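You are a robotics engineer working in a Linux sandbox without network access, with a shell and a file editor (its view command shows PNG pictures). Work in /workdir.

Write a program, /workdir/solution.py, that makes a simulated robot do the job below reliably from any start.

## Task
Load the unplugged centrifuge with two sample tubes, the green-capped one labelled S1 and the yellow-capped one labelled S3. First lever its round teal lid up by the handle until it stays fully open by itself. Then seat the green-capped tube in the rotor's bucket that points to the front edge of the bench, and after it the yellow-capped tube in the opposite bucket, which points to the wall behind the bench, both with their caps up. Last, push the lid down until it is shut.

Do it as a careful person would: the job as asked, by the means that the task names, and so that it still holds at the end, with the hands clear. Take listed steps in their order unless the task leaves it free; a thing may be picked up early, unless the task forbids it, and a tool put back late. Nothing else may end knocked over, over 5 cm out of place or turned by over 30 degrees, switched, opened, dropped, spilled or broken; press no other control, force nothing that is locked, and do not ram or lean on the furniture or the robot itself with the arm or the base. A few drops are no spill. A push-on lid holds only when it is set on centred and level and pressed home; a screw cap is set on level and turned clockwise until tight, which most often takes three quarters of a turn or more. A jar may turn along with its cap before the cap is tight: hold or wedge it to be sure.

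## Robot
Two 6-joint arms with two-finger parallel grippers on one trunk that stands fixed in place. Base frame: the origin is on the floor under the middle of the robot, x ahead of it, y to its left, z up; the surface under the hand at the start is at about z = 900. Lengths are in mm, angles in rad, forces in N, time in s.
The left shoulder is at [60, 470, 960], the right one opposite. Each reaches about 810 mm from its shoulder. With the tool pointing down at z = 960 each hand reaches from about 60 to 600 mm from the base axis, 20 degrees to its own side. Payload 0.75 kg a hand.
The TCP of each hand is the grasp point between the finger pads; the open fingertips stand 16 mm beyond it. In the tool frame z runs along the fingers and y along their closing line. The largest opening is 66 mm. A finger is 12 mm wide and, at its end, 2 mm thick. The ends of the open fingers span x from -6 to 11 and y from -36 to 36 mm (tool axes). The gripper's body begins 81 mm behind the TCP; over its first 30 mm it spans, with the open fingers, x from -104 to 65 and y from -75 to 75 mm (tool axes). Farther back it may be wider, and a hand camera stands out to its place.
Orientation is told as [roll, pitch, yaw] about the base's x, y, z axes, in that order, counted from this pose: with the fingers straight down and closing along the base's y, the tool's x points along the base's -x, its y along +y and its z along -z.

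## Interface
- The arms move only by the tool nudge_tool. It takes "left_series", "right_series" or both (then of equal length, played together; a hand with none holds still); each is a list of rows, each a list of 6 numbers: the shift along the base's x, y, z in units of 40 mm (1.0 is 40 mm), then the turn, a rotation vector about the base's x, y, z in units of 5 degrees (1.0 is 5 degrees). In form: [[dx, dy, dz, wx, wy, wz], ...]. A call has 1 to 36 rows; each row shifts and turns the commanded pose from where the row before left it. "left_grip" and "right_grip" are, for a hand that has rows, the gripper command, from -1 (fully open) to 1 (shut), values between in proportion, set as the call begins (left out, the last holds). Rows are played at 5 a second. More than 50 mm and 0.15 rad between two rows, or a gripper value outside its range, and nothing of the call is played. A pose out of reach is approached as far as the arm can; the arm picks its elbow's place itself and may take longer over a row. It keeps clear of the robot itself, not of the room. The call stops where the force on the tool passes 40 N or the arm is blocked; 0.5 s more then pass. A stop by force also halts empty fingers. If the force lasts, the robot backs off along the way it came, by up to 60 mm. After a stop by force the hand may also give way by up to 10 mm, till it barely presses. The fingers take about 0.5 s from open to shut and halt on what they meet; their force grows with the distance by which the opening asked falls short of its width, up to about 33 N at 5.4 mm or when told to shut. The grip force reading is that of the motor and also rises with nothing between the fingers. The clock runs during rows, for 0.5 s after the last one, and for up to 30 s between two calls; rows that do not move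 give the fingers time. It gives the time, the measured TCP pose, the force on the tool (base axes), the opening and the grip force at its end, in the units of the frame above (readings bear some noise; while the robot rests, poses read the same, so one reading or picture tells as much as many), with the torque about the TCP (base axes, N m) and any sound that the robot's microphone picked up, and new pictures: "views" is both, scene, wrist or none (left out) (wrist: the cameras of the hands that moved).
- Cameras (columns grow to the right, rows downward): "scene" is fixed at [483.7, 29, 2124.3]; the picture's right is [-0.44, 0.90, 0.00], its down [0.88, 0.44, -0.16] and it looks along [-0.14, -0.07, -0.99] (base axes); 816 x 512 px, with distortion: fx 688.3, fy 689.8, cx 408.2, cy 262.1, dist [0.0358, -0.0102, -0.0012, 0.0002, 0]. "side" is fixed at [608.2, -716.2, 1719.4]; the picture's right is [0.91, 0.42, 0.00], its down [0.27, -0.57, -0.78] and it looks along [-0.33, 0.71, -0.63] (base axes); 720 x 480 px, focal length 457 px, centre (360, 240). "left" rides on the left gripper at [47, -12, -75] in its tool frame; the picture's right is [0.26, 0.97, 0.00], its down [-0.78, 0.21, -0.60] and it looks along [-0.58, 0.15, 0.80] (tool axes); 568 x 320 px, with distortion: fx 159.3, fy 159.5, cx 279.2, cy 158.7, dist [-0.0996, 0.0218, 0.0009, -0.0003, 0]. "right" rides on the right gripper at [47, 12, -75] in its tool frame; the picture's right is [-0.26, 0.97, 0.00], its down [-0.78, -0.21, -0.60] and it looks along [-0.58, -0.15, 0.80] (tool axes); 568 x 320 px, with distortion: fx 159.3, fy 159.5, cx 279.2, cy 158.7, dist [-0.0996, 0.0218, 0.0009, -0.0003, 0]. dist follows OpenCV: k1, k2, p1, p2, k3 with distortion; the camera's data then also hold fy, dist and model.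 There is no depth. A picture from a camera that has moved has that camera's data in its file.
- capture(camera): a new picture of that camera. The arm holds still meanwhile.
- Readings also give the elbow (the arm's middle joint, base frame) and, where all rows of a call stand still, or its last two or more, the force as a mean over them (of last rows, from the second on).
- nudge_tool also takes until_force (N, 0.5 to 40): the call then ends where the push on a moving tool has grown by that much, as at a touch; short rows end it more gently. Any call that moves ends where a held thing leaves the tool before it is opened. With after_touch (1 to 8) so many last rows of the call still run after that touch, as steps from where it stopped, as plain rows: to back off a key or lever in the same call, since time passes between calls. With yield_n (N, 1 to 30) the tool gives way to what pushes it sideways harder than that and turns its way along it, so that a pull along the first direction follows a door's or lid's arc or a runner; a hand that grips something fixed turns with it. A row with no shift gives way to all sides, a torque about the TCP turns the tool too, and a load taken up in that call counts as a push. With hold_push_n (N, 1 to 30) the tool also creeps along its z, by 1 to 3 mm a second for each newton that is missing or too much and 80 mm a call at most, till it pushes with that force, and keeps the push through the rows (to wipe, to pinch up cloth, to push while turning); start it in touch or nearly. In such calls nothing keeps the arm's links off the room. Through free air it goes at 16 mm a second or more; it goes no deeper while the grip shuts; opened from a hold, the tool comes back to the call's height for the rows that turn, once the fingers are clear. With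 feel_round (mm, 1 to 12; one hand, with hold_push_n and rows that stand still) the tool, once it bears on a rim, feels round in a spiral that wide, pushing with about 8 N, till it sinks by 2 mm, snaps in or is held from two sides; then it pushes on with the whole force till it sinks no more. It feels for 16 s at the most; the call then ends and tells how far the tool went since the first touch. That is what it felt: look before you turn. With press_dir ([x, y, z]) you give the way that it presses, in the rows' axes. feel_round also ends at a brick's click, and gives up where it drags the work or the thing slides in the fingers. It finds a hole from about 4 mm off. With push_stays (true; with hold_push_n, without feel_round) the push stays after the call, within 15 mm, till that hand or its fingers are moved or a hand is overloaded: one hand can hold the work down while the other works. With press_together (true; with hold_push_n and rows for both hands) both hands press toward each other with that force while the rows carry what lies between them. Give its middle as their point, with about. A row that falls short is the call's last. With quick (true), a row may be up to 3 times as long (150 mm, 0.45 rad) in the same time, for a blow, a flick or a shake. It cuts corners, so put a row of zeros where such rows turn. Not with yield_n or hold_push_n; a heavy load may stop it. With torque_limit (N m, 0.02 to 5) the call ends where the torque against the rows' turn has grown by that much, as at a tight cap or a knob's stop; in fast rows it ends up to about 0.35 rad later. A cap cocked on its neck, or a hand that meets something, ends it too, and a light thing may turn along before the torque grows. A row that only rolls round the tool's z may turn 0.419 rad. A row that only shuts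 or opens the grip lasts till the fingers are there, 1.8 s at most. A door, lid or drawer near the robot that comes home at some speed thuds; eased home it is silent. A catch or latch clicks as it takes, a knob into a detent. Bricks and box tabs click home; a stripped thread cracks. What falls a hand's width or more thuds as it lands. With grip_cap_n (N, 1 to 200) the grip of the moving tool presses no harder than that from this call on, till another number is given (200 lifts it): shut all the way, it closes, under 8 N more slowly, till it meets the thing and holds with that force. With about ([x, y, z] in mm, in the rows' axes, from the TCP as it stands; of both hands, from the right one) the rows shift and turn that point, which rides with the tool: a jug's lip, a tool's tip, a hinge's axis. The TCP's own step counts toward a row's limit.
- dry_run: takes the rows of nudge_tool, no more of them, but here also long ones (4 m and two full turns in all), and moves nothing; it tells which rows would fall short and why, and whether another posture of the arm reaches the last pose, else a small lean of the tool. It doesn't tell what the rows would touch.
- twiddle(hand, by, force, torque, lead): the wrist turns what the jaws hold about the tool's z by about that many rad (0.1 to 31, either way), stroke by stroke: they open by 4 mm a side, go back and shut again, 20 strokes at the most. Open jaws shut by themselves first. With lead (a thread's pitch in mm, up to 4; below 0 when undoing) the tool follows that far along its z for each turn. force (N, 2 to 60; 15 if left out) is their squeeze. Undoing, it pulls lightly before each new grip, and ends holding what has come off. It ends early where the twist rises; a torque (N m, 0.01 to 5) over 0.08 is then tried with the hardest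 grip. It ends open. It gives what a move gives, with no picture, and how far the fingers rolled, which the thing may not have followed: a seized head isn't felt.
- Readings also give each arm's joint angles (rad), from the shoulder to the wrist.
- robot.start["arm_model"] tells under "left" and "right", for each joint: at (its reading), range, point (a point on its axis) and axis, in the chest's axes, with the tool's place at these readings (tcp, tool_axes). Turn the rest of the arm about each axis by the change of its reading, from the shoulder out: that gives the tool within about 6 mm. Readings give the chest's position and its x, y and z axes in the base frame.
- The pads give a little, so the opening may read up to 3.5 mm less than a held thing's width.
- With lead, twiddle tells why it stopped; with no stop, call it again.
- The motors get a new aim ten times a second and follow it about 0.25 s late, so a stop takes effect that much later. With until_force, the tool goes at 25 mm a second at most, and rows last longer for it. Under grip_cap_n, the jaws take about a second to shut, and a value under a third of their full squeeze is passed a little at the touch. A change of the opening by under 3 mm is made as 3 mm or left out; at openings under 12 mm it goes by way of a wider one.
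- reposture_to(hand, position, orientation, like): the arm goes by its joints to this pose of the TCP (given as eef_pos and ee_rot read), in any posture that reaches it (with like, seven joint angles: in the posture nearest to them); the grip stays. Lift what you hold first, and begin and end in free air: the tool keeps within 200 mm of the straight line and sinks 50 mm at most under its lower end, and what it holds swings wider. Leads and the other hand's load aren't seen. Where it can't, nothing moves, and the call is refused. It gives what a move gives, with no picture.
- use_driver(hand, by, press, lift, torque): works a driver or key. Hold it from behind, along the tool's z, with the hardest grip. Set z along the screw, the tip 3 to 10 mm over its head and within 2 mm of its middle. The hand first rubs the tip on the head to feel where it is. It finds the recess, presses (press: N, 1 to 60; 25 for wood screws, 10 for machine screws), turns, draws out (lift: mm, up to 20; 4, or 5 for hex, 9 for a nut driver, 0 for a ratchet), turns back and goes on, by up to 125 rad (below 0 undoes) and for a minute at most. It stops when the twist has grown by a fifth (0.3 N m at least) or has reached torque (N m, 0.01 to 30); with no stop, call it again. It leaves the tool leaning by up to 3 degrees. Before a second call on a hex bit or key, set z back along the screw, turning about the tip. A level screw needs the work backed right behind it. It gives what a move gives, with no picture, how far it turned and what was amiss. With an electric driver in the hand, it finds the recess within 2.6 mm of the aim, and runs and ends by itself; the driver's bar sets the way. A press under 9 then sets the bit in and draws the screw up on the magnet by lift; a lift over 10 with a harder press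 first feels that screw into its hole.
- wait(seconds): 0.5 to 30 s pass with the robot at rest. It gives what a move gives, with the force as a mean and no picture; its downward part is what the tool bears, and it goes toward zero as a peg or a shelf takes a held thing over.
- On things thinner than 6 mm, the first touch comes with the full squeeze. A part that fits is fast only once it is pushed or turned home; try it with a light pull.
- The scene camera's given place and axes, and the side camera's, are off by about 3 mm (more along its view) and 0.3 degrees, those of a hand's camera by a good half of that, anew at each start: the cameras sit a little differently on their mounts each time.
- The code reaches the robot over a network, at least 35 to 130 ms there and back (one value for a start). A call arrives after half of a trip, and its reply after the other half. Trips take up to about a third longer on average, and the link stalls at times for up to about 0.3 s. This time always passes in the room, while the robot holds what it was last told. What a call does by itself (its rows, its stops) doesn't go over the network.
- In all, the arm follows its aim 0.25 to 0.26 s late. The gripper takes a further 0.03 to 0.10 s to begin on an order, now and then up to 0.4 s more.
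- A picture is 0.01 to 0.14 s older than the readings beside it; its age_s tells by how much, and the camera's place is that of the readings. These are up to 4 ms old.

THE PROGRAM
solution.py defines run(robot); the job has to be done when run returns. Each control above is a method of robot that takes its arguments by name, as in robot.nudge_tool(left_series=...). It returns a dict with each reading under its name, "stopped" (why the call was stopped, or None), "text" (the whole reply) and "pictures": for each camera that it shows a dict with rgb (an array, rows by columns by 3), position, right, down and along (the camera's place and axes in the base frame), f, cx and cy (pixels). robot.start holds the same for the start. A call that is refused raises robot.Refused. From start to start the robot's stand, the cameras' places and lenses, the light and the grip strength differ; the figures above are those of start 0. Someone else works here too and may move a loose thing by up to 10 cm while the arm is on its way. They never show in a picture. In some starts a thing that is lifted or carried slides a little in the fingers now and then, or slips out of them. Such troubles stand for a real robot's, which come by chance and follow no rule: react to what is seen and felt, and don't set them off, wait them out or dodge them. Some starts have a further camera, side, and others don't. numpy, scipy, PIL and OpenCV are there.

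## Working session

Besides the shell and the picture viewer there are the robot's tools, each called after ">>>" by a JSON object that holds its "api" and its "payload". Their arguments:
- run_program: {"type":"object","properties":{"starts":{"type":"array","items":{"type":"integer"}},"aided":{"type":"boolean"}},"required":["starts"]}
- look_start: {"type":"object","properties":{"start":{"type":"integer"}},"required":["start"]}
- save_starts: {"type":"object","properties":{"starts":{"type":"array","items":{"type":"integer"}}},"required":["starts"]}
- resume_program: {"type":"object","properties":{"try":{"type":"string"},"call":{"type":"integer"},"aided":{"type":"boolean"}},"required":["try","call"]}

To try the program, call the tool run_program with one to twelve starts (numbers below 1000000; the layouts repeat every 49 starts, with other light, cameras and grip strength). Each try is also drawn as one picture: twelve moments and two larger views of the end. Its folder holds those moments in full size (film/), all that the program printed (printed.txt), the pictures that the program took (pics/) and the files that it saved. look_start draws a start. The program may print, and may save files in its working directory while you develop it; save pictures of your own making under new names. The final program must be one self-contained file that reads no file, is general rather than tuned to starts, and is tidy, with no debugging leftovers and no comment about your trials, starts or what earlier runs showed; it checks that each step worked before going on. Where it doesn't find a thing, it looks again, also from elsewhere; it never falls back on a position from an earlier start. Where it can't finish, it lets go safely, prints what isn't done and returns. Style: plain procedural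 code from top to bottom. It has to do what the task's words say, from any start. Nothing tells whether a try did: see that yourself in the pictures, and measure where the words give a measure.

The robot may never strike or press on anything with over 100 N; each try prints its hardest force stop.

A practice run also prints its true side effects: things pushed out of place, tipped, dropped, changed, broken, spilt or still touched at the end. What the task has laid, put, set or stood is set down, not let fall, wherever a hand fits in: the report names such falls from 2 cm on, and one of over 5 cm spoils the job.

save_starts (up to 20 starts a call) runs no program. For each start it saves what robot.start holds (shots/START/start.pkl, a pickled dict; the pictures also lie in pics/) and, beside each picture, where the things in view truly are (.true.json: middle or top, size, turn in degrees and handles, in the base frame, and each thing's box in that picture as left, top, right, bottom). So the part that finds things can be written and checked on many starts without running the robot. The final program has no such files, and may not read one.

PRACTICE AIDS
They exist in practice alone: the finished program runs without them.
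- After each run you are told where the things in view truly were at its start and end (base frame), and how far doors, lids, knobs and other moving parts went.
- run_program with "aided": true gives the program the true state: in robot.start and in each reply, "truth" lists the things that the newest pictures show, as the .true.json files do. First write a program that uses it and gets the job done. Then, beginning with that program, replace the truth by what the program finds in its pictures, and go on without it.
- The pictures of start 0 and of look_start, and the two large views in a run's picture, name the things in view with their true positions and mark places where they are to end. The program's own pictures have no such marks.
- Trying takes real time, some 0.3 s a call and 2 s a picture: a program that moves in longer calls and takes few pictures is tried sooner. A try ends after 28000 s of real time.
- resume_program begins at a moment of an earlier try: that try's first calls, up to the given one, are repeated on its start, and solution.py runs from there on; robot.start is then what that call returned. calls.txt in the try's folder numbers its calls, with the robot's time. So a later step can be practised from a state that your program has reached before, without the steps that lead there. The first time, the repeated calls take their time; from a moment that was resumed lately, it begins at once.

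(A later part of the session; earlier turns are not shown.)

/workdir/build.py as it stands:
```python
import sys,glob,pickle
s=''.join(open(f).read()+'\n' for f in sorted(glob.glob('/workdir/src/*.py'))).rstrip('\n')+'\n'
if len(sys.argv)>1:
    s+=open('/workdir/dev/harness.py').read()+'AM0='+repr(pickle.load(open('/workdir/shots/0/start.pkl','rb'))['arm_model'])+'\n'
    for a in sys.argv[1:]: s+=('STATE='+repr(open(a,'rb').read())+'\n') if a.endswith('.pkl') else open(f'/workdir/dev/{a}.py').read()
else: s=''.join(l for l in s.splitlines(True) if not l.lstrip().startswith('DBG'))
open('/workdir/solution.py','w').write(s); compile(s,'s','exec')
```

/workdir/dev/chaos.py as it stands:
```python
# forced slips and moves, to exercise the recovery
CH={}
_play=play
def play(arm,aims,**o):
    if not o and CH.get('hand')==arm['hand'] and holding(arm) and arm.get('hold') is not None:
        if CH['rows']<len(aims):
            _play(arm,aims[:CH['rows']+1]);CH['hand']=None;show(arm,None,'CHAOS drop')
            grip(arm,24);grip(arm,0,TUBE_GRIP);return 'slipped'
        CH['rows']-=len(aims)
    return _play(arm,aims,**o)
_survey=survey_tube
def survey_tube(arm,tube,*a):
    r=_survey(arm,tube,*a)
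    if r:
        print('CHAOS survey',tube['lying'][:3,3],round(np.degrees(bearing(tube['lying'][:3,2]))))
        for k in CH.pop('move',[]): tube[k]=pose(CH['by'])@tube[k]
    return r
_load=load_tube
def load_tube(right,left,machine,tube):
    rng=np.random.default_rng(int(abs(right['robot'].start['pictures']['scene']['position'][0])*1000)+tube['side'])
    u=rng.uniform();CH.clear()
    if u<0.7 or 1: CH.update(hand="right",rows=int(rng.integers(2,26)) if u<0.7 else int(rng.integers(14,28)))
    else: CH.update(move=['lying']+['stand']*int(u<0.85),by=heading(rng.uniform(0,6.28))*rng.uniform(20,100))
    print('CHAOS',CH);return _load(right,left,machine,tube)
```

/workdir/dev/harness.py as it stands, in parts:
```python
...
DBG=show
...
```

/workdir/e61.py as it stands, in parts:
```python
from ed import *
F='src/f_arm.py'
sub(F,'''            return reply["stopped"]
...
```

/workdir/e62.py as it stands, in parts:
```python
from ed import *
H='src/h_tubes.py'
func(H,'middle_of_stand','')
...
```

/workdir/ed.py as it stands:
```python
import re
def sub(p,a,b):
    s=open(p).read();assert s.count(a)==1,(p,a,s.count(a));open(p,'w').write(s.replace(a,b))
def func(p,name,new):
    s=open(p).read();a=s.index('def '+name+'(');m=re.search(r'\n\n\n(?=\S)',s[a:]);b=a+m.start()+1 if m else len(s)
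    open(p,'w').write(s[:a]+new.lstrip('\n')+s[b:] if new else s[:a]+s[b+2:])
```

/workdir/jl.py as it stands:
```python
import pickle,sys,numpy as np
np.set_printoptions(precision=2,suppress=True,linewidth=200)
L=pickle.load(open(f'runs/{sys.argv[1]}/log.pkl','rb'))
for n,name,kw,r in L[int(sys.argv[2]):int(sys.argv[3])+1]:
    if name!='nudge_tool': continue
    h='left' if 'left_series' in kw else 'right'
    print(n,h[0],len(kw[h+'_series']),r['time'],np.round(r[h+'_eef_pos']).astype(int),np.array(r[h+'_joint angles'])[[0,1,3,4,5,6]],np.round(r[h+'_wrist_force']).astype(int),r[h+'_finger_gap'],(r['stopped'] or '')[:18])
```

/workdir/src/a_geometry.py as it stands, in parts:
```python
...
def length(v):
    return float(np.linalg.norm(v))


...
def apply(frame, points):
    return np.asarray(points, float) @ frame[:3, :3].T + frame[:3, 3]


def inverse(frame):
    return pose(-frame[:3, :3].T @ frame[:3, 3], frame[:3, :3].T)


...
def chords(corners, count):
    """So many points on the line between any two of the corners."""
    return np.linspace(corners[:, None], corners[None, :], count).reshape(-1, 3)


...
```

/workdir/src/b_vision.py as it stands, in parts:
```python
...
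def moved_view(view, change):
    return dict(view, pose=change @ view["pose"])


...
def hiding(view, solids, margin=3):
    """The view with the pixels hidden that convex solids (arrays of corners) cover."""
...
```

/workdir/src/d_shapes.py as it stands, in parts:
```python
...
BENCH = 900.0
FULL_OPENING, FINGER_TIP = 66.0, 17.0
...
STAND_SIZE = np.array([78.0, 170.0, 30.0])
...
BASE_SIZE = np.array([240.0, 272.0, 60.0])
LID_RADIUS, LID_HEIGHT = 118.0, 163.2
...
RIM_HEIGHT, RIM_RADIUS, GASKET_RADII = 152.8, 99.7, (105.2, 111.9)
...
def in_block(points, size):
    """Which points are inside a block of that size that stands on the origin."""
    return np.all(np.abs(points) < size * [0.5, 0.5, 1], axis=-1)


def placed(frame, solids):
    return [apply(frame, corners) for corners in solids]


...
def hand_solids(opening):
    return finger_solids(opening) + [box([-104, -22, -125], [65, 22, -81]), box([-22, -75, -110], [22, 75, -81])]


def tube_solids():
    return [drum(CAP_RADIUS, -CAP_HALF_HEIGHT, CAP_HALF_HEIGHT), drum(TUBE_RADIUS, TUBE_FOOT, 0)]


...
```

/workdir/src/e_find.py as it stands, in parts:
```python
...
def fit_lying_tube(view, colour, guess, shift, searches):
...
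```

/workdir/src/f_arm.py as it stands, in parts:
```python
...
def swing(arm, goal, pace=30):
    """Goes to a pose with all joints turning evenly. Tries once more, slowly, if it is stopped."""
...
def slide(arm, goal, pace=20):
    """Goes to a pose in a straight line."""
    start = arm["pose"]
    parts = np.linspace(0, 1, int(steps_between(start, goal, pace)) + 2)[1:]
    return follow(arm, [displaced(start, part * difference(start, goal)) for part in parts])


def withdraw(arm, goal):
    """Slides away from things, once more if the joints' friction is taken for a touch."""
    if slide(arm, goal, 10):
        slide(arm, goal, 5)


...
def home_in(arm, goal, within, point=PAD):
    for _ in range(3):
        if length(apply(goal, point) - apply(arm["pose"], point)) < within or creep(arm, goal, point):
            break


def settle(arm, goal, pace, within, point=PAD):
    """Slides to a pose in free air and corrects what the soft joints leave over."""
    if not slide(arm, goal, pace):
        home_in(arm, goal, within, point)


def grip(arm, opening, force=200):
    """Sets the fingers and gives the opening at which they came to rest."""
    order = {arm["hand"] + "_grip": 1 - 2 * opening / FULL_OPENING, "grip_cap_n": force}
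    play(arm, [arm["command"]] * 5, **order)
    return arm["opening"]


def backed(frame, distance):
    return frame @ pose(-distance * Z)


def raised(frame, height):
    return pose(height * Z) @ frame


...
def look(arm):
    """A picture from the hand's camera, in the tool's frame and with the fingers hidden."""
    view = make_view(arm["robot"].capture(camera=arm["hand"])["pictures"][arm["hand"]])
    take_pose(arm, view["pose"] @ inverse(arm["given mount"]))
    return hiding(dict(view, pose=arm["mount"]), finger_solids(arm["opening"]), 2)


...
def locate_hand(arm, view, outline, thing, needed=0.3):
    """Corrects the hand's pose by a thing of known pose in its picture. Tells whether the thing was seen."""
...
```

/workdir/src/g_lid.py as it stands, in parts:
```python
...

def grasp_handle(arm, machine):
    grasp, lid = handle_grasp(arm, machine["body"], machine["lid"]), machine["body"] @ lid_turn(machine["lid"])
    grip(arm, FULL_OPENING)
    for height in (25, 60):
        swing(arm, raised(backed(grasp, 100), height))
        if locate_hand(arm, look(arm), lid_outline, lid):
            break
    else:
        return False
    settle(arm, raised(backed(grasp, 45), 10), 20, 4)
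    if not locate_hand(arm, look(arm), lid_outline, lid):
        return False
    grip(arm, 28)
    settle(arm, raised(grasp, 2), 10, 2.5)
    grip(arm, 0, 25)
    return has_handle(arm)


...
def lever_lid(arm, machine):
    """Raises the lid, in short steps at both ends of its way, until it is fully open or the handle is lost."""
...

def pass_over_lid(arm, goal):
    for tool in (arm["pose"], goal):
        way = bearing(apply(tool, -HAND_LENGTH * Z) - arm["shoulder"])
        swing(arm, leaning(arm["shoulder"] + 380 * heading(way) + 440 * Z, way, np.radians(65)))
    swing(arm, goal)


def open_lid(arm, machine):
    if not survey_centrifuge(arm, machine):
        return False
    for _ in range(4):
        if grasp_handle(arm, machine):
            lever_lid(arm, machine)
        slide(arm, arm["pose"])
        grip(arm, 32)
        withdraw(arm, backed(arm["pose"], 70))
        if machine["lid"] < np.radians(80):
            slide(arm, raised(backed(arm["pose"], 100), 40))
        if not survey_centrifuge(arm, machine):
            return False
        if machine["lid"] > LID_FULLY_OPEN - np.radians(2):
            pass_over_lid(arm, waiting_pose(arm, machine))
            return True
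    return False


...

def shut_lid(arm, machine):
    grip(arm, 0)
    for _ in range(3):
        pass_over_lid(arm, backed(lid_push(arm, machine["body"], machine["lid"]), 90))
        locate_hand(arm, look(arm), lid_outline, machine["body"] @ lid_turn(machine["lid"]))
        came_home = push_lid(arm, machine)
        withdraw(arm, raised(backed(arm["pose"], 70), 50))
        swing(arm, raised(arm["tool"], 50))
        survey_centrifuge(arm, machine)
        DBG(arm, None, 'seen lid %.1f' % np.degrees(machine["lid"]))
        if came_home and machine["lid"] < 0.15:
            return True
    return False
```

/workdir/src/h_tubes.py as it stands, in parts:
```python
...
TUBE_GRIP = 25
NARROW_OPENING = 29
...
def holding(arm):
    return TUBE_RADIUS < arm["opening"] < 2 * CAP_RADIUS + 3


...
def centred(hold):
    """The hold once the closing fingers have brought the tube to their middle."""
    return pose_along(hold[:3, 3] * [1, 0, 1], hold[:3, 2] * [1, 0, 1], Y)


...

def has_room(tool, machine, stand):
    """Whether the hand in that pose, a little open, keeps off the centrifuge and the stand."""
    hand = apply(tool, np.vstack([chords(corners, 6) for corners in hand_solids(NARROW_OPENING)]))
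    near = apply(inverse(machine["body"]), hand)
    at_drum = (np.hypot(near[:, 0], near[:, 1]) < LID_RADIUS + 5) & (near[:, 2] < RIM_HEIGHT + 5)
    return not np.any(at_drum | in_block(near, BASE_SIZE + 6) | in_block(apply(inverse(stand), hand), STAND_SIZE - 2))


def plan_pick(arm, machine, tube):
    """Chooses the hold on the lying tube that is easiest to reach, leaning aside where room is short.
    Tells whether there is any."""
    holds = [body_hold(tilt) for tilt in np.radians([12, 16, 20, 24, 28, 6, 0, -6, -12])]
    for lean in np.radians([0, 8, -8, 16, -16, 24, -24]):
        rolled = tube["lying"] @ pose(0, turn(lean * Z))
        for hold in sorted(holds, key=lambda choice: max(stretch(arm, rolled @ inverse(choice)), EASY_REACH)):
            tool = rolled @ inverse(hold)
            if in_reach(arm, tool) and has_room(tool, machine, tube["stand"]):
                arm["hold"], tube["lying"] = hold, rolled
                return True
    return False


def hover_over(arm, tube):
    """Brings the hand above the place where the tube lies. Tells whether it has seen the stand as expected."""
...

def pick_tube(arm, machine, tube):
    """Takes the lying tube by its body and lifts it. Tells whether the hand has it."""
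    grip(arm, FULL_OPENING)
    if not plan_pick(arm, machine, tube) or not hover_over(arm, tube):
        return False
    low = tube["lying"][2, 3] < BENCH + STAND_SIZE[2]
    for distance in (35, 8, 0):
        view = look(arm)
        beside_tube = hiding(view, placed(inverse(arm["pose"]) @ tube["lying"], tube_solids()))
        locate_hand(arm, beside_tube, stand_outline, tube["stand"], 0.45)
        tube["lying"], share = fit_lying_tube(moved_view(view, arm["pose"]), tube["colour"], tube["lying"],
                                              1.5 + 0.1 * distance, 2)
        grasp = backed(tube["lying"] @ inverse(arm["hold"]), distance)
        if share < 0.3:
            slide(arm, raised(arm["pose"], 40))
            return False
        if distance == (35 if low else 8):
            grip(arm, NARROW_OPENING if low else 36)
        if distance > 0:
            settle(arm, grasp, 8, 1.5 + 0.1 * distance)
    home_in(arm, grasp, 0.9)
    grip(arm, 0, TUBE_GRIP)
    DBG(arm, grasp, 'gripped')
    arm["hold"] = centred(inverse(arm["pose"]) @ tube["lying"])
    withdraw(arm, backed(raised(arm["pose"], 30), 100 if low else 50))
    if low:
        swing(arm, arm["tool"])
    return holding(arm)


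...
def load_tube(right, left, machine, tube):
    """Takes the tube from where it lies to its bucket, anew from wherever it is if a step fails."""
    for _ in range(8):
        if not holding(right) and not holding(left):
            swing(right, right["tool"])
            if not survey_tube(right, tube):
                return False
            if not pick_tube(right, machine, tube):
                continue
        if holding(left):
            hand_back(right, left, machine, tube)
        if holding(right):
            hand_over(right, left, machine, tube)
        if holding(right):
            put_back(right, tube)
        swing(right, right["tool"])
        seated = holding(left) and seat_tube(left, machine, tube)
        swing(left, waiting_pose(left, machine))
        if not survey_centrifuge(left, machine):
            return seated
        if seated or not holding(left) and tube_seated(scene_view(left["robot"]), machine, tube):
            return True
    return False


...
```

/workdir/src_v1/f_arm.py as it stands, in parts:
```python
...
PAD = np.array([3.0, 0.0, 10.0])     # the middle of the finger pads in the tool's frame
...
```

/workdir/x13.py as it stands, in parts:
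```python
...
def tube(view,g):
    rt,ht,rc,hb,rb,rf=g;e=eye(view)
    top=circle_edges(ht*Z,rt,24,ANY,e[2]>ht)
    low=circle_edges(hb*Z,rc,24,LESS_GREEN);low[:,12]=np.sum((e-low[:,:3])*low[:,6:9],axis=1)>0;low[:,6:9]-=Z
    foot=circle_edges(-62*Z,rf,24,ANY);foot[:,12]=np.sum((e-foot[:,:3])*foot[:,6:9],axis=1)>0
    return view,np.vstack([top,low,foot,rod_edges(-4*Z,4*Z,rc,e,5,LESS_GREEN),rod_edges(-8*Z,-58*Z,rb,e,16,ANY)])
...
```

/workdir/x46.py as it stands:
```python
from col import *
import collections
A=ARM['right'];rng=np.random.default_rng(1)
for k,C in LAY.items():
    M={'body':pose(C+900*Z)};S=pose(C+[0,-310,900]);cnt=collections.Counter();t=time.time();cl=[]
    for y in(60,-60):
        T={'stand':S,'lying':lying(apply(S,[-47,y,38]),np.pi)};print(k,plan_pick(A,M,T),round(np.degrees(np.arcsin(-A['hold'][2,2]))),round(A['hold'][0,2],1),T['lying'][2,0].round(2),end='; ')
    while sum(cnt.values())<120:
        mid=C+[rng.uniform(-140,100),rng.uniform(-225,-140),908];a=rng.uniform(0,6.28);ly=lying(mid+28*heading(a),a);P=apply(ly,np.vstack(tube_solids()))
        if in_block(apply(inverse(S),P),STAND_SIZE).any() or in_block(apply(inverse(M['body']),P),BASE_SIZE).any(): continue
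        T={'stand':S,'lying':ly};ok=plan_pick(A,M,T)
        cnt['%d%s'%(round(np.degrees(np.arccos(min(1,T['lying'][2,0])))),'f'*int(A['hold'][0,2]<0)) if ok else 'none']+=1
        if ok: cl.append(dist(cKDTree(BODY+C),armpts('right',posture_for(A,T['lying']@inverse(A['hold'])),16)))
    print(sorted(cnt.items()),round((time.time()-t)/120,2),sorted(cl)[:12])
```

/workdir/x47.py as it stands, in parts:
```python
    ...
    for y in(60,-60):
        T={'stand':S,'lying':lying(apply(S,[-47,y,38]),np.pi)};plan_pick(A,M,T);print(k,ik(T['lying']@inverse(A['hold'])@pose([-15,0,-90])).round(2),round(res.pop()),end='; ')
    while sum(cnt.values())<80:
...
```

```bash
cd /workdir && cat > e63.py <<'EOF'
from ed import *
G='src/g_lid.py'
sub(G,'''def pass_over_lid(arm, goal):
''','''def release_handle(arm, machine):
    """Takes the strain off the handle, lets go of it and backs away."""
    slide(arm, arm["pose"])
    grip(arm, 32)
    withdraw(arm, backed(arm["pose"], 70))
    if machine["lid"] < np.radians(80):
        slide(arm, raised(backed(arm["pose"], 100), 40))


def pass_over_lid(arm, goal):
    """Goes to a pose by a way that leads high above the open lid."""
''')
sub(G,'''        if grasp_handle(arm, machine):
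            lever_lid(arm, machine)
        slide(arm, arm["pose"])
        grip(arm, 32)
        withdraw(arm, backed(arm["pose"], 70))
        if machine["lid"] < np.radians(80):
            slide(arm, raised(backed(arm["pose"], 100), 40))
''','''        try:
            if grasp_handle(arm, machine):
                lever_lid(arm, machine)
        finally:
            release_handle(arm, machine)
''')
sub(G,'''def open_lid(arm, machine):
''','''def open_lid(arm, machine):
    """Levers the lid up by its handle. Tells whether it is seen to stay fully open by itself."""
''')
sub(G,'''def shut_lid(arm, machine):
''','''def shut_lid(arm, machine):
    """Pushes the lid down and takes the hand away. Tells whether the lid came home and is seen to stay shut."""
''')
sub(G,'''def grasp_handle(arm, machine):
''','''def grasp_handle(arm, machine):
    """Takes hold of the handle's bar, guided by the hand's camera. Tells whether the fingers have it."""
''')
sub('dev/chaos.py','''if u<0.7 or 1: CH.update(hand="right",rows=int(rng.integers(2,26)) if u<0.7 else int(rng.integers(14,28)))''','''if u<0.7: CH.update(hand="right",rows=int(rng.integers(2,16)))''')
EOF
python e63.py; python build.py chaos
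```

```text
(no output)
```

>>> {"api": "run_program", "payload": {"starts": [1,3,4,5,8]}}

```text
start 1: the program ran to its end; ended at 405 s after 204 calls; force stops 0; side effects: none; picture: runs/034_start1/film.png
truly, at the start (base frame, mm): centrifuge lid middle [590.0, 101.0, 1063.0], turned to -0.0 degrees (shut 0.0, open 100.0); sample tube middle [572.0, -150.0, 938.0], turned -90.0 degrees; sample tube middle [572.0, -270.0, 938.0], turned -90.0 degrees; notebook cover middle [540.0, 550.0, 912.0], turned to -0.0 degrees (shut 0.0, open 175.0); notebook middle [540.0, 550.0, 905.0], turned -90.0 degrees; tube cap middle [543.0, -270.0, 938.0], turned -90.0 degrees; bench centrifuge cord middle [607.0, 378.0, 911.0]
truly, at the end (base frame, mm): centrifuge lid middle [590.0, 101.0, 1063.0], turned to -0.0 degrees (shut 0.0, open 100.0); sample tube middle [534.0, 101.0, 1012.0], turned -124.0 degrees; left centrifuge bucket top [535.0, 101.0, 980.0], turned -1.0 degrees; sample tube middle [645.0, 99.0, 1012.0], turned -164.0 degrees; notebook cover middle [540.0, 550.0, 912.0], turned to -0.0 degrees (shut 0.0, open 175.0); notebook middle [540.0, 550.0, 905.0], turned -90.0 degrees; bench centrifuge cord middle [607.0, 378.0, 911.0]
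truly, parts that move: centrifuge lid turns from 0 (shut) to 100 (open) degrees: -0 at the start, -0 to 100 on the way, -0 at the end; notebook cover turns from 0 (shut) to 175 (open) degrees: -0 at the start, -0 to -0 on the way, -0 at the end; centrifuge rotor turns from 0 (shut) to 360 (open) degrees: -0 at the start, -0.7 to -0 on the way, -0.7 at the end; centrifuge start button slides from 0 (shut) to 3 (open) mm: -0 at the start, -0 to -0 on the way, -0 at the end; centrifuge stop button slides from 0 (shut) to 3 (open) mm: -0 at the start, -0 to -0 on the way, -0 at the end; centrifuge mains switch turns from -12 (shut) to 12 (open) degrees: -12 at the start, -12 to -12 on the way, -12 at the end; lid lock bolt slides from 0 (shut) to 20 (open) mm: -0 at the start, -0 to -0 on the way, -0 at the end

start 3: the program ran to its end; ended at 448 s after 239 calls; force stops 0; side effects: none; picture: runs/034_start3/film.png
truly, at the start (base frame, mm): centrifuge lid middle [440.0, 51.0, 1063.0], turned to -0.0 degrees (shut 0.0, open 100.0); sample tube middle [422.0, -200.0, 938.0], turned -90.0 degrees; left centrifuge bucket top [385.0, 50.0, 980.0], turned 0.0 degrees; sample tube middle [422.0, -320.0, 938.0], turned -90.0 degrees; notebook cover middle [390.0, 500.0, 912.0], turned to -0.0 degrees (shut 0.0, open 175.0); notebook middle [390.0, 500.0, 905.0], turned -90.0 degrees; tube cap middle [393.0, -320.0, 938.0], turned -90.0 degrees; bench centrifuge cord middle [457.0, 328.0, 911.0]; tube stand middle [440.0, -260.0, 915.0], turned -90.0 degrees; marker pen middle [550.0, 500.0, 909.0], turned -90.0 degrees; tube cap middle [393.0, -200.0, 938.0], turned -90.0 degrees
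truly, at the end (base frame, mm): centrifuge lid middle [440.0, 51.0, 1063.0], turned to -0.0 degrees (shut 0.0, open 100.0); sample tube middle [385.0, 51.0, 1012.0], turned 12.0 degrees; sample tube middle [496.0, 49.0, 1012.0], turned -139.0 degrees; notebook cover middle [390.0, 500.0, 912.0], turned to -0.0 degrees (shut 0.0, open 175.0); notebook middle [390.0, 500.0, 905.0], turned -90.0 degrees; tube stand middle [440.0, -260.0, 915.0], turned -90.0 degrees; bench centrifuge cord middle [457.0, 328.0, 911.0]; marker pen middle [550.0, 500.0, 909.0], turned -90.0 degrees; centrifuge start button middle [470.0, -82.0, 942.0], slid to -0.0 (shut 0.0, open 3.0)
truly, parts that move: centrifuge lid turns from 0 (shut) to 100 (open) degrees: -0 at the start, -0 to 99.8 on the way, -0 at the end; notebook cover turns from 0 (shut) to 175 (open) degrees: -0 at the start, -0 to -0 on the way, -0 at the end; centrifuge rotor turns from 0 (shut) to 360 (open) degrees: -0 at the start, -1.3 to -0 on the way, -1.2 at the end; centrifuge start button slides from 0 (shut) to 3 (open) mm: -0 at the start, -0 to -0 on the way, -0 at the end; centrifuge stop button slides from 0 (shut) to 3 (open) mm: -0 at the start, -0 to -0 on the way, -0 at the end; centrifuge mains switch turns from -12 (shut) to 12 (open) degrees: -12 at the start, -12 to -12 on the way, -12 at the end; lid lock bolt slides from 0 (shut) to 20 (open) mm: -0 at the start, -0 to -0 on the way, -0 at the end

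start 4: the program ran to its end; ended at 342 s after 177 calls; force stops 0; side effects: none; picture: runs/034_start4/film.png
truly, at the start (base frame, mm): centrifuge lid middle [440.0, 151.0, 1063.0], turned to -0.0 degrees (shut 0.0, open 100.0); sample tube middle [422.0, -100.0, 938.0], turned -90.0 degrees; sample tube middle [422.0, -220.0, 938.0], turned -90.0 degrees; notebook cover middle [390.0, 600.0, 912.0], turned to -0.0 degrees (shut 0.0, open 175.0); bench centrifuge cord middle [457.0, 428.0, 911.0]; notebook middle [390.0, 600.0, 905.0], turned -90.0 degrees; tube cap middle [393.0, -220.0, 938.0], turned -90.0 degrees; marker pen middle [550.0, 600.0, 909.0], turned -90.0 degrees; centrifuge rotor middle [440.0, 150.0, 994.0], turned to -0.0 degrees (shut 0.0, open 360.0); bench centrifuge middle [440.0, 152.0, 976.0], turned 0.0 degrees; gas manifold middle [622.0, -615.0, 994.0], turned -90.0 degrees; tube stand middle [440.0, -160.0, 915.0], turned -90.0 degrees; vial head middle [669.0, -583.0, 998.0], turned -90.0 degrees; vial head middle [661.0, -646.0, 1000.0], turned -90.0 degrees; tube cap middle [393.0, -100.0, 938.0], turned -90.0 degrees
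truly, at the end (base frame, mm): centrifuge lid middle [440.0, 151.0, 1063.0], turned to -0.0 degrees (shut 0.0, open 100.0); sample tube middle [384.0, 151.0, 1012.0], turned -109.0 degrees; sample tube middle [495.0, 149.0, 1012.0], turned -122.0 degrees; notebook cover middle [390.0, 600.0, 912.0], turned to -0.0 degrees (shut 0.0, open 175.0); bench centrifuge cord middle [457.0, 428.0, 911.0]; notebook middle [390.0, 600.0, 905.0], turned -90.0 degrees; tube cap middle [384.0, 151.0, 1042.0], turned -109.0 degrees; marker pen middle [550.0, 600.0, 909.0], turned -90.0 degrees; tube cap middle [495.0, 149.0, 1042.0], turned -122.0 degrees; centrifuge rotor middle [440.0, 150.0, 994.0], turned to -1.1 degrees (shut 0.0, open 360.0); gas manifold middle [622.0, -615.0, 994.0], turned -90.0 degrees; tube stand middle [440.0, -160.0, 915.0], turned -90.0 degrees; vial head middle [669.0, -583.0, 998.0], turned -90.0 degrees; bench centrifuge middle [440.0, 152.0, 976.0], turned 0.0 degrees; vial head middle [661.0, -646.0, 1000.0], turned -90.0 degrees
truly, parts that move: centrifuge lid turns from 0 (shut) to 100 (open) degrees: -0 at the start, -0 to 99.9 on the way, -0 at the end; notebook cover turns from 0 (shut) to 175 (open) degrees: -0 at the start, -0 to -0 on the way, -0 at the end; centrifuge rotor turns from 0 (shut) to 360 (open) degrees: -0 at the start, -1.2 to -0 on the way, -1.1 at the end; centrifuge start button slides from 0 (shut) to 3 (open) mm: -0 at the start, -0 to -0 on the way, -0 at the end; centrifuge stop button slides from 0 (shut) to 3 (open) mm: -0 at the start, -0 to -0 on the way, -0 at the end; centrifuge mains switch turns from -12 (shut) to 12 (open) degrees: -12 at the start, -12 to -12 on the way, -12 at the end; lid lock bolt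 slides from 0 (shut) to 20 (open) mm: -0 at the start, -0 to -0 on the way, -0 at the end

start 5: the program ran to its end; ended at 319 s after 170 calls; force stops 22, the hardest at 40 N; side effects: none; picture: runs/034_start5/film.png
truly, at the start (base frame, mm): centrifuge lid middle [540.0, 51.0, 1063.0], turned to -0.0 degrees (shut 0.0, open 100.0); sample tube middle [522.0, -200.0, 938.0], turned -90.0 degrees; sample tube middle [522.0, -320.0, 938.0], turned -90.0 degrees; notebook cover middle [490.0, 500.0, 912.0], turned to -0.0 degrees (shut 0.0, open 175.0); notebook middle [490.0, 500.0, 905.0], turned -90.0 degrees; tube cap middle [493.0, -320.0, 938.0], turned -90.0 degrees; bench centrifuge cord middle [557.0, 328.0, 911.0]; tube cap middle [493.0, -200.0, 938.0], turned -90.0 degrees; tube stand middle [540.0, -260.0, 915.0], turned -90.0 degrees; marker pen middle [650.0, 500.0, 909.0], turned -90.0 degrees
truly, at the end (base frame, mm): centrifuge lid middle [539.0, 214.0, 1187.0], turned to 100.0 degrees (shut 0.0, open 100.0); sample tube middle [517.0, -151.0, 909.0], turned 94.0 degrees; left centrifuge bucket top [486.0, 50.0, 980.0], turned 0.0 degrees; sample tube middle [522.0, -320.0, 938.0], turned -90.0 degrees; right centrifuge bucket top [596.0, 51.0, 980.0], turned 0.0 degrees; centrifuge rotor middle [541.0, 51.0, 994.0], turned to -0.2 degrees (shut 0.0, open 360.0); bench centrifuge middle [541.0, 53.0, 976.0], turned 1.0 degrees; centrifuge start button middle [572.0, -81.0, 942.0], slid to -0.0 (shut 0.0, open 3.0); tube cap middle [493.0, -320.0, 938.0], turned -90.0 degrees; tube cap middle [488.0, -155.0, 909.0], turned 94.0 degrees; centrifuge mains switch middle [637.0, -83.0, 941.0], turned to -12.0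 degrees (shut -12.0, open 12.0); tube stand middle [540.0, -260.0, 915.0], turned -90.0 degrees
truly, parts that move: centrifuge lid turns from 0 (shut) to 100 (open) degrees: -0 at the start, -0 to 100 on the way, 100 at the end; notebook cover turns from 0 (shut) to 175 (open) degrees: -0 at the start, -0 to -0 on the way, -0 at the end; centrifuge rotor turns from 0 (shut) to 360 (open) degrees: -0 at the start, -0.2 to -0 on the way, -0.2 at the end; centrifuge mains switch turns from -12 (shut) to 12 (open) degrees: -12 at the start, -12 to -12 on the way, -12 at the end; centrifuge start button slides from 0 (shut) to 3 (open) mm: -0 at the start, -0 to -0 on the way, -0 at the end; centrifuge stop button slides from 0 (shut) to 3 (open) mm: -0 at the start, -0 to -0 on the way, -0 at the end; lid lock bolt slides from 0 (shut) to 20 (open) mm: -0 at the start, -0 to -0 on the way, -0 at the end

start 8: the program ran to its end; ended at 314 s after 164 calls; force stops 0; side effects: tube on the floor; tube/cap on the floor; picture: runs/034_start8/film.png
truly, at the start (base frame, mm): centrifuge lid middle [540.0, 51.0, 1063.0], turned to -0.0 degrees (shut 0.0, open 100.0); sample tube middle [522.0, -200.0, 938.0], turned -90.0 degrees; sample tube middle [522.0, -320.0, 938.0], turned -90.0 degrees; notebook cover middle [490.0, 500.0, 912.0], turned to -0.0 degrees (shut 0.0, open 175.0); notebook middle [490.0, 500.0, 905.0], turned -90.0 degrees; tube cap middle [493.0, -320.0, 938.0], turned -90.0 degrees; bench centrifuge cord middle [557.0, 328.0, 911.0]; tube cap middle [493.0, -200.0, 938.0], turned -90.0 degrees; tube stand middle [540.0, -260.0, 915.0], turned -90.0 degrees; marker pen middle [650.0, 500.0, 909.0], turned -90.0 degrees
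truly, at the end (base frame, mm): centrifuge lid middle [540.0, 213.0, 1187.0], turned to 100.0 degrees (shut 0.0, open 100.0); sample tube middle [485.0, 51.0, 1012.0], turned -36.0 degrees; left centrifuge bucket top [485.0, 51.0, 980.0], turned -1.0 degrees; sample tube middle [289.0, -198.0, 9.0], turned -60.0 degrees; right centrifuge bucket top [595.0, 49.0, 980.0], turned -1.0 degrees; tube cap middle [485.0, 51.0, 1042.0], turned -36.0 degrees; centrifuge rotor middle [540.0, 50.0, 994.0], turned to -1.5 degrees (shut 0.0, open 360.0); bench centrifuge middle [540.0, 52.0, 976.0], turned 0.0 degrees; centrifuge mains switch middle [635.0, -84.0, 941.0], turned to -12.0 degrees (shut -12.0, open 12.0); tube stand middle [540.0, -260.0, 915.0], turned -90.0 degrees; bench centrifuge cord middle [557.0, 328.0, 911.0]
truly, parts that move: centrifuge lid turns from 0 (shut) to 100 (open) degrees: -0 at the start, -0 to 100 on the way, 100 at the end; notebook cover turns from 0 (shut) to 175 (open) degrees: -0 at the start, -0 to -0 on the way, -0 at the end; centrifuge rotor turns from 0 (shut) to 360 (open) degrees: -0 at the start, -1.5 to -0 on the way, -1.5 at the end; centrifuge mains switch turns from -12 (shut) to 12 (open) degrees: -12 at the start, -12 to -12 on the way, -12 at the end; lid lock bolt slides from 0 (shut) to 20 (open) mm: -0 at the start, -0 to -0 on the way, -0 at the end; centrifuge start button slides from 0 (shut) to 3 (open) mm: -0 at the start, -0 to -0 on the way, -0 at the end; centrifuge stop button slides from 0 (shut) to 3 (open) mm: -0 at the start, -0 to -0 on the way, -0 at the end
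```

```bash
cd /workdir && for s in 1 3 4 5 8; do echo "== $s"; grep -h -E "CHAOS|^Done|^Not done|^Stopped|Trace" runs/034_start$s/printed.txt | cut -c1-80; done; python jl.py 034_start5 10 170 | grep -E "stopped" | cut -c1-110
```

```text
== 1
CHAOS {'move': ['lying', 'stand'], 'by': array([-60.3, -37.4,   0. ])}
CHAOS survey [ 539.4 -151.3  938. ] 179
CHAOS survey [ 539.3 -151.4  938. ] 180
CHAOS {'hand': 'right', 'rows': 13}
CHAOS survey [ 539.2 -273.   938. ] -180
[117] CHAOS drop r t 224.4 [ 549.7 -188.  1004.8] F [5. 2. 6.] gap 14.8 q [0.34,
CHAOS survey [ 507.1 -146.9  908. ] -111
Done: both tubes are seated and the lid is shut.
== 3
CHAOS {'hand': 'right', 'rows': 7}
CHAOS survey [ 384.8 -197.2  938. ] -178
[45] CHAOS drop r t 94.1 [ 418.6 -197.3 1023. ] F [  0.   0. -10.] gap 14.7 q [0
CHAOS survey [ 344.5 -194.6  908. ] 5
CHAOS {'hand': 'right', 'rows': 12}
CHAOS survey [ 383.8 -318.3  938. ] -179
[137] CHAOS drop r t 252.0 [ 401.7 -242.7 1023.8] F [12.  6.  2.] gap 14.7 q [0.
CHAOS survey [ 357.3 -250.4  908. ] -13
Done: both tubes are seated and the lid is shut.
== 4
CHAOS {'move': ['lying', 'stand'], 'by': array([-74.7, -18.6,   0. ])}
CHAOS survey [ 396.3 -104.1  938. ] 179
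CHAOS survey [ 396.1 -104.2  938. ] 179
CHAOS {'move': ['lying'], 'by': array([-72.6,   6.1,   0. ])}
CHAOS survey [ 396.  -225.5  938. ] -179
CHAOS survey [ 395.9 -225.8  938. ] -178
Done: both tubes are seated and the lid is shut.
== 5
CHAOS {'hand': 'right', 'rows': 14}
CHAOS survey [ 488.8 -198.   938. ] -174
[48] CHAOS drop r t 101.2 [ 505.  -159.3 1019.1] F [17.  7.  1.] gap 14.8 q [0.4
CHAOS survey [ 481.8 -153.2  908. ] -168
CHAOS survey [ 482. -153.  908.] -168
CHAOS survey [ 482.3 -153.1  908. ] -172
CHAOS survey [ 482.4 -153.2  908. ] -173
CHAOS survey [ 482.1 -153.2  908. ] -168
CHAOS survey [ 482.  -152.9  908. ] -168
CHAOS survey [ 482.1 -153.1  908. ] -168
Not done: seat the green-capped tube, seat the yellow-capped tube, shut the lid
== 8
CHAOS {'hand': 'right', 'rows': 12}
CHAOS survey [ 496.6 -198.8  938. ] -180
[49] CHAOS drop r t 104.5 [ 519.8 -170.4 1005.1] F [25. 13.  5.] gap 14.7 q [0.4
CHAOS survey [ 503.3 -159.3  908. ] -137
CHAOS {'hand': 'right', 'rows': 10}
CHAOS survey [ 495.9 -320.1  938. ] 179
[143] CHAOS drop r t 275.8 [ 519.6 -272.1 1010.9] F [-19.  -6.  -7.] gap 14.7 q 
Not done: seat the yellow-capped tube, shut the lid
12 l 7 22.8 [ 517  -41 1115] [ 0.91  0.59  0.87 -0.39  0.66  1.37] [-3  6 -5] 9.6 stopped in row 4 (
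14 l 7 25.7 [ 521  -34 1139] [ 0.89  0.57  0.85 -0.36  0.65  1.35] [-10  16 -10] 9.6 stopped in row 4 (
15 l 11 27.8 [ 527  -23 1166] [ 0.86  0.51  0.91 -0.31  0.55  1.36] [-7 11 -9] 9.6 stopped in row 8 (
20 l 4 47.8 [ 529  247 1260] [ 0.25 -0.07  1.67  1.67  0.53 -0.08] [ 2 -3 -2] 7.6 stopped in row 4 (
69 r 3 140.8 [ 523 -140  972] [ 0.65  0.58  1.04 -0.08  1.25  0.44] [-14 -10  -7] 28.8 stopped in row 3 (
71 r 7 143.4 [ 527 -139  972] [ 0.64  0.6   1.   -0.07  1.26  0.38] [5 4 3] 28.8 stopped in row 7 (
73 r 3 145.2 [ 527 -136  970] [ 0.64  0.53  1.15 -0.07  1.08  0.46] [-16 -14  -6] 28.8 stopped in row 3 (
88 r 3 174.4 [ 521 -147  971] [ 0.64  0.55  1.09 -0.09  1.22  0.48] [-15 -12  -7] 28.8 stopped in row 3 (
90 r 8 176.8 [ 524 -146  971] [ 0.64  0.56  1.07 -0.08  1.22  0.44] [11  8  6] 28.8 stopped in row 7 (
92 r 3 178.6 [ 532 -138  968] [ 0.64  0.5   1.22 -0.08  0.99  0.48] [-7 -6 -3] 28.8 stopped in row 3 (
106 r 3 205.8 [ 528 -147  975] [ 0.61  0.68  0.84 -0.03  1.46  0.5 ] [-22 -15  -8] 28.8 stopped in row 2 (
108 r 7 207.5 [ 528 -147  973] [ 0.61  0.67  0.86 -0.03  1.43  0.5 ] [-20 -15  -8] 28.8 stopped in row 3 (
110 r 3 209.3 [ 534 -142  972] [ 0.61  0.61  0.98 -0.02  1.27  0.5 ] [-10  -7  -5] 28.8 stopped in row 3 (
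127 r 3 240.9 [ 522 -143  972] [ 0.64  0.57  1.06 -0.08  1.24  0.45] [-18 -12  -7] 28.8 stopped in row 3 (
129 r 7 243.5 [ 526 -143  972] [ 0.64  0.58  1.04 -0.08  1.24  0.41] [10  8  5] 28.8 stopped in row 7 (
131 r 3 245.5 [ 529 -137  969] [ 0.64  0.52  1.19 -0.08  1.04  0.48] [-10  -8  -4] 28.8 stopped in row 3 (
145 r 3 273.0 [ 523 -142  971] [ 0.64  0.58  1.05 -0.08  1.24  0.45] [-14 -10  -6] 28.8 stopped in row 3 (
147 r 7 275.5 [ 526 -141  972] [ 0.64  0.58  1.04 -0.08  1.24  0.41] [ 1  0 -1] 28.8 stopped in row 7 (
149 r 3 277.3 [ 527 -138  970] [ 0.64  0.51  1.18 -0.07  1.06  0.48] [-17 -12  -5] 28.8 stopped in row 3 (
163 r 3 305.6 [ 521 -144  972] [ 0.64  0.57  1.05 -0.08  1.25  0.44] [-17 -12  -7] 28.8 stopped in row 3 (
165 r 7 307.9 [ 525 -143  972] [ 0.64  0.58  1.04 -0.08  1.25  0.41] [6 3 3] 28.8 stopped in row 7 (
167 r 3 309.8 [ 528 -138  969] [ 0.64  0.52  1.18 -0.08  1.05  0.47] [-15 -10  -5] 28.8 stopped in row 3 (
```

```bash
cd /workdir && cat > e64.py <<'EOF'
from ed import *
H='src/h_tubes.py'
func(H,'has_room','''def has_room(tool, machine, stand, margin):
    """Whether the hand in that pose, a little open, keeps off the stand and by that margin off the centrifuge."""
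    hand = apply(tool, np.vstack([chords(corners, 6) for corners in hand_solids(NARROW_OPENING)]))
    near = apply(inverse(machine["body"]), hand)
    at_drum = (np.hypot(near[:, 0], near[:, 1]) < LID_RADIUS + margin) & (near[:, 2] < RIM_HEIGHT + margin)
    return not np.any(at_drum | in_block(near, BASE_SIZE + 6) | in_block(apply(inverse(stand), hand), STAND_SIZE - 2))
''')
sub(H,'has_room(tool, machine, tube["stand"])','has_room(tool, machine, tube["stand"], tube["margin"])')
func(H,'pick_tube','''def reach_for(arm, tube, low):
    """Brings the open fingers round the lying tube, step by step with a new picture. Tells whether they are there.
    A hand that is held up on its way is given a wider margin for the next time."""
    for distance in (35, 8, 0):
        view = look(arm)
        beside_tube = hiding(view, placed(inverse(arm["pose"]) @ tube["lying"], tube_solids()))
        locate_hand(arm, beside_tube, stand_outline, tube["stand"], 0.45)
        tube["lying"], share = fit_lying_tube(moved_view(view, arm["pose"]), tube["colour"], tube["lying"],
                                              1.5 + 0.1 * distance, 2)
        grasp = backed(tube["lying"] @ inverse(arm["hold"]), distance)
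        if share < 0.3:
            return False
        if distance == (35 if low else 8):
            grip(arm, NARROW_OPENING if low else 36)
        if distance == 0:
            home_in(arm, grasp, 0.9)
        elif settle(arm, grasp, 8, 1.5 + 0.1 * distance) > 12:
            tube["margin"] += 10
            return False
    DBG(arm, grasp, 'gripped')
    return True


def pick_tube(arm, machine, tube):
    """Takes the lying tube by its body and lifts it. Tells whether the hand has it."""
    grip(arm, FULL_OPENING)
    if not plan_pick(arm, machine, tube) or not hover_over(arm, tube):
        return False
    low = tube["lying"][2, 3] < BENCH + STAND_SIZE[2]
    if reach_for(arm, tube, low):
        grip(arm, 0, TUBE_GRIP)
        arm["hold"] = centred(inverse(arm["pose"]) @ tube["lying"])
    withdraw(arm, backed(raised(arm["pose"], 30), 100 if low else 50))
    if low:
        swing(arm, arm["tool"])
    return holding(arm)
''')
sub(H,'''    for _ in range(8):
        if not holding(right) and not holding(left):''','''    tube["margin"] = 10
    for _ in range(8):
        if not holding(right) and not holding(left):''')
F='src/f_arm.py'
func(F,'settle','''def settle(arm, goal, pace, within, point=PAD):
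    """Slides to a pose in free air and corrects what the soft joints leave over. Gives the distance that is left."""
    if not slide(arm, goal, pace):
        home_in(arm, goal, within, point)
    return length(apply(goal, point) - apply(arm["pose"], point))
''')
EOF
python e64.py; sed -i "s/T={'stand':S,/T={'margin':10,'stand':S,/" x46.py x47.py; python build.py chaos; python x46.py | cut -c1-300
```

```text
A True 12 1.0 1.0; A True 12 1.0 1.0; [('0', 56), ('16', 4), ('24', 3), ('8', 24), ('none', 33)] 0.01 [8, 9, 9, 9, 9, 10, 10, 10, 10, 10, 10, 10]
B True 28 0.9 1.0; B True 12 1.0 1.0; [('0', 30), ('16', 10), ('24', 6), ('8', 8), ('none', 66)] 0.01 [7, 10, 11, 12, 12, 12, 13, 14, 14, 14, 15, 15]
C True 12 1.0 1.0; C True 12 1.0 1.0; [('0', 37), ('16', 18), ('24', 20), ('8', 8), ('none', 37)] 0.01 [8, 9, 9, 9, 10, 10, 10, 10, 12, 12, 12, 13]
D True 12 1.0 1.0; D True 12 1.0 1.0; [('0', 37), ('16', 18), ('24', 7), ('8', 18), ('none', 40)] 0.01 [6, 8, 8, 10, 11, 11, 11, 11, 11, 12, 12, 12]
```

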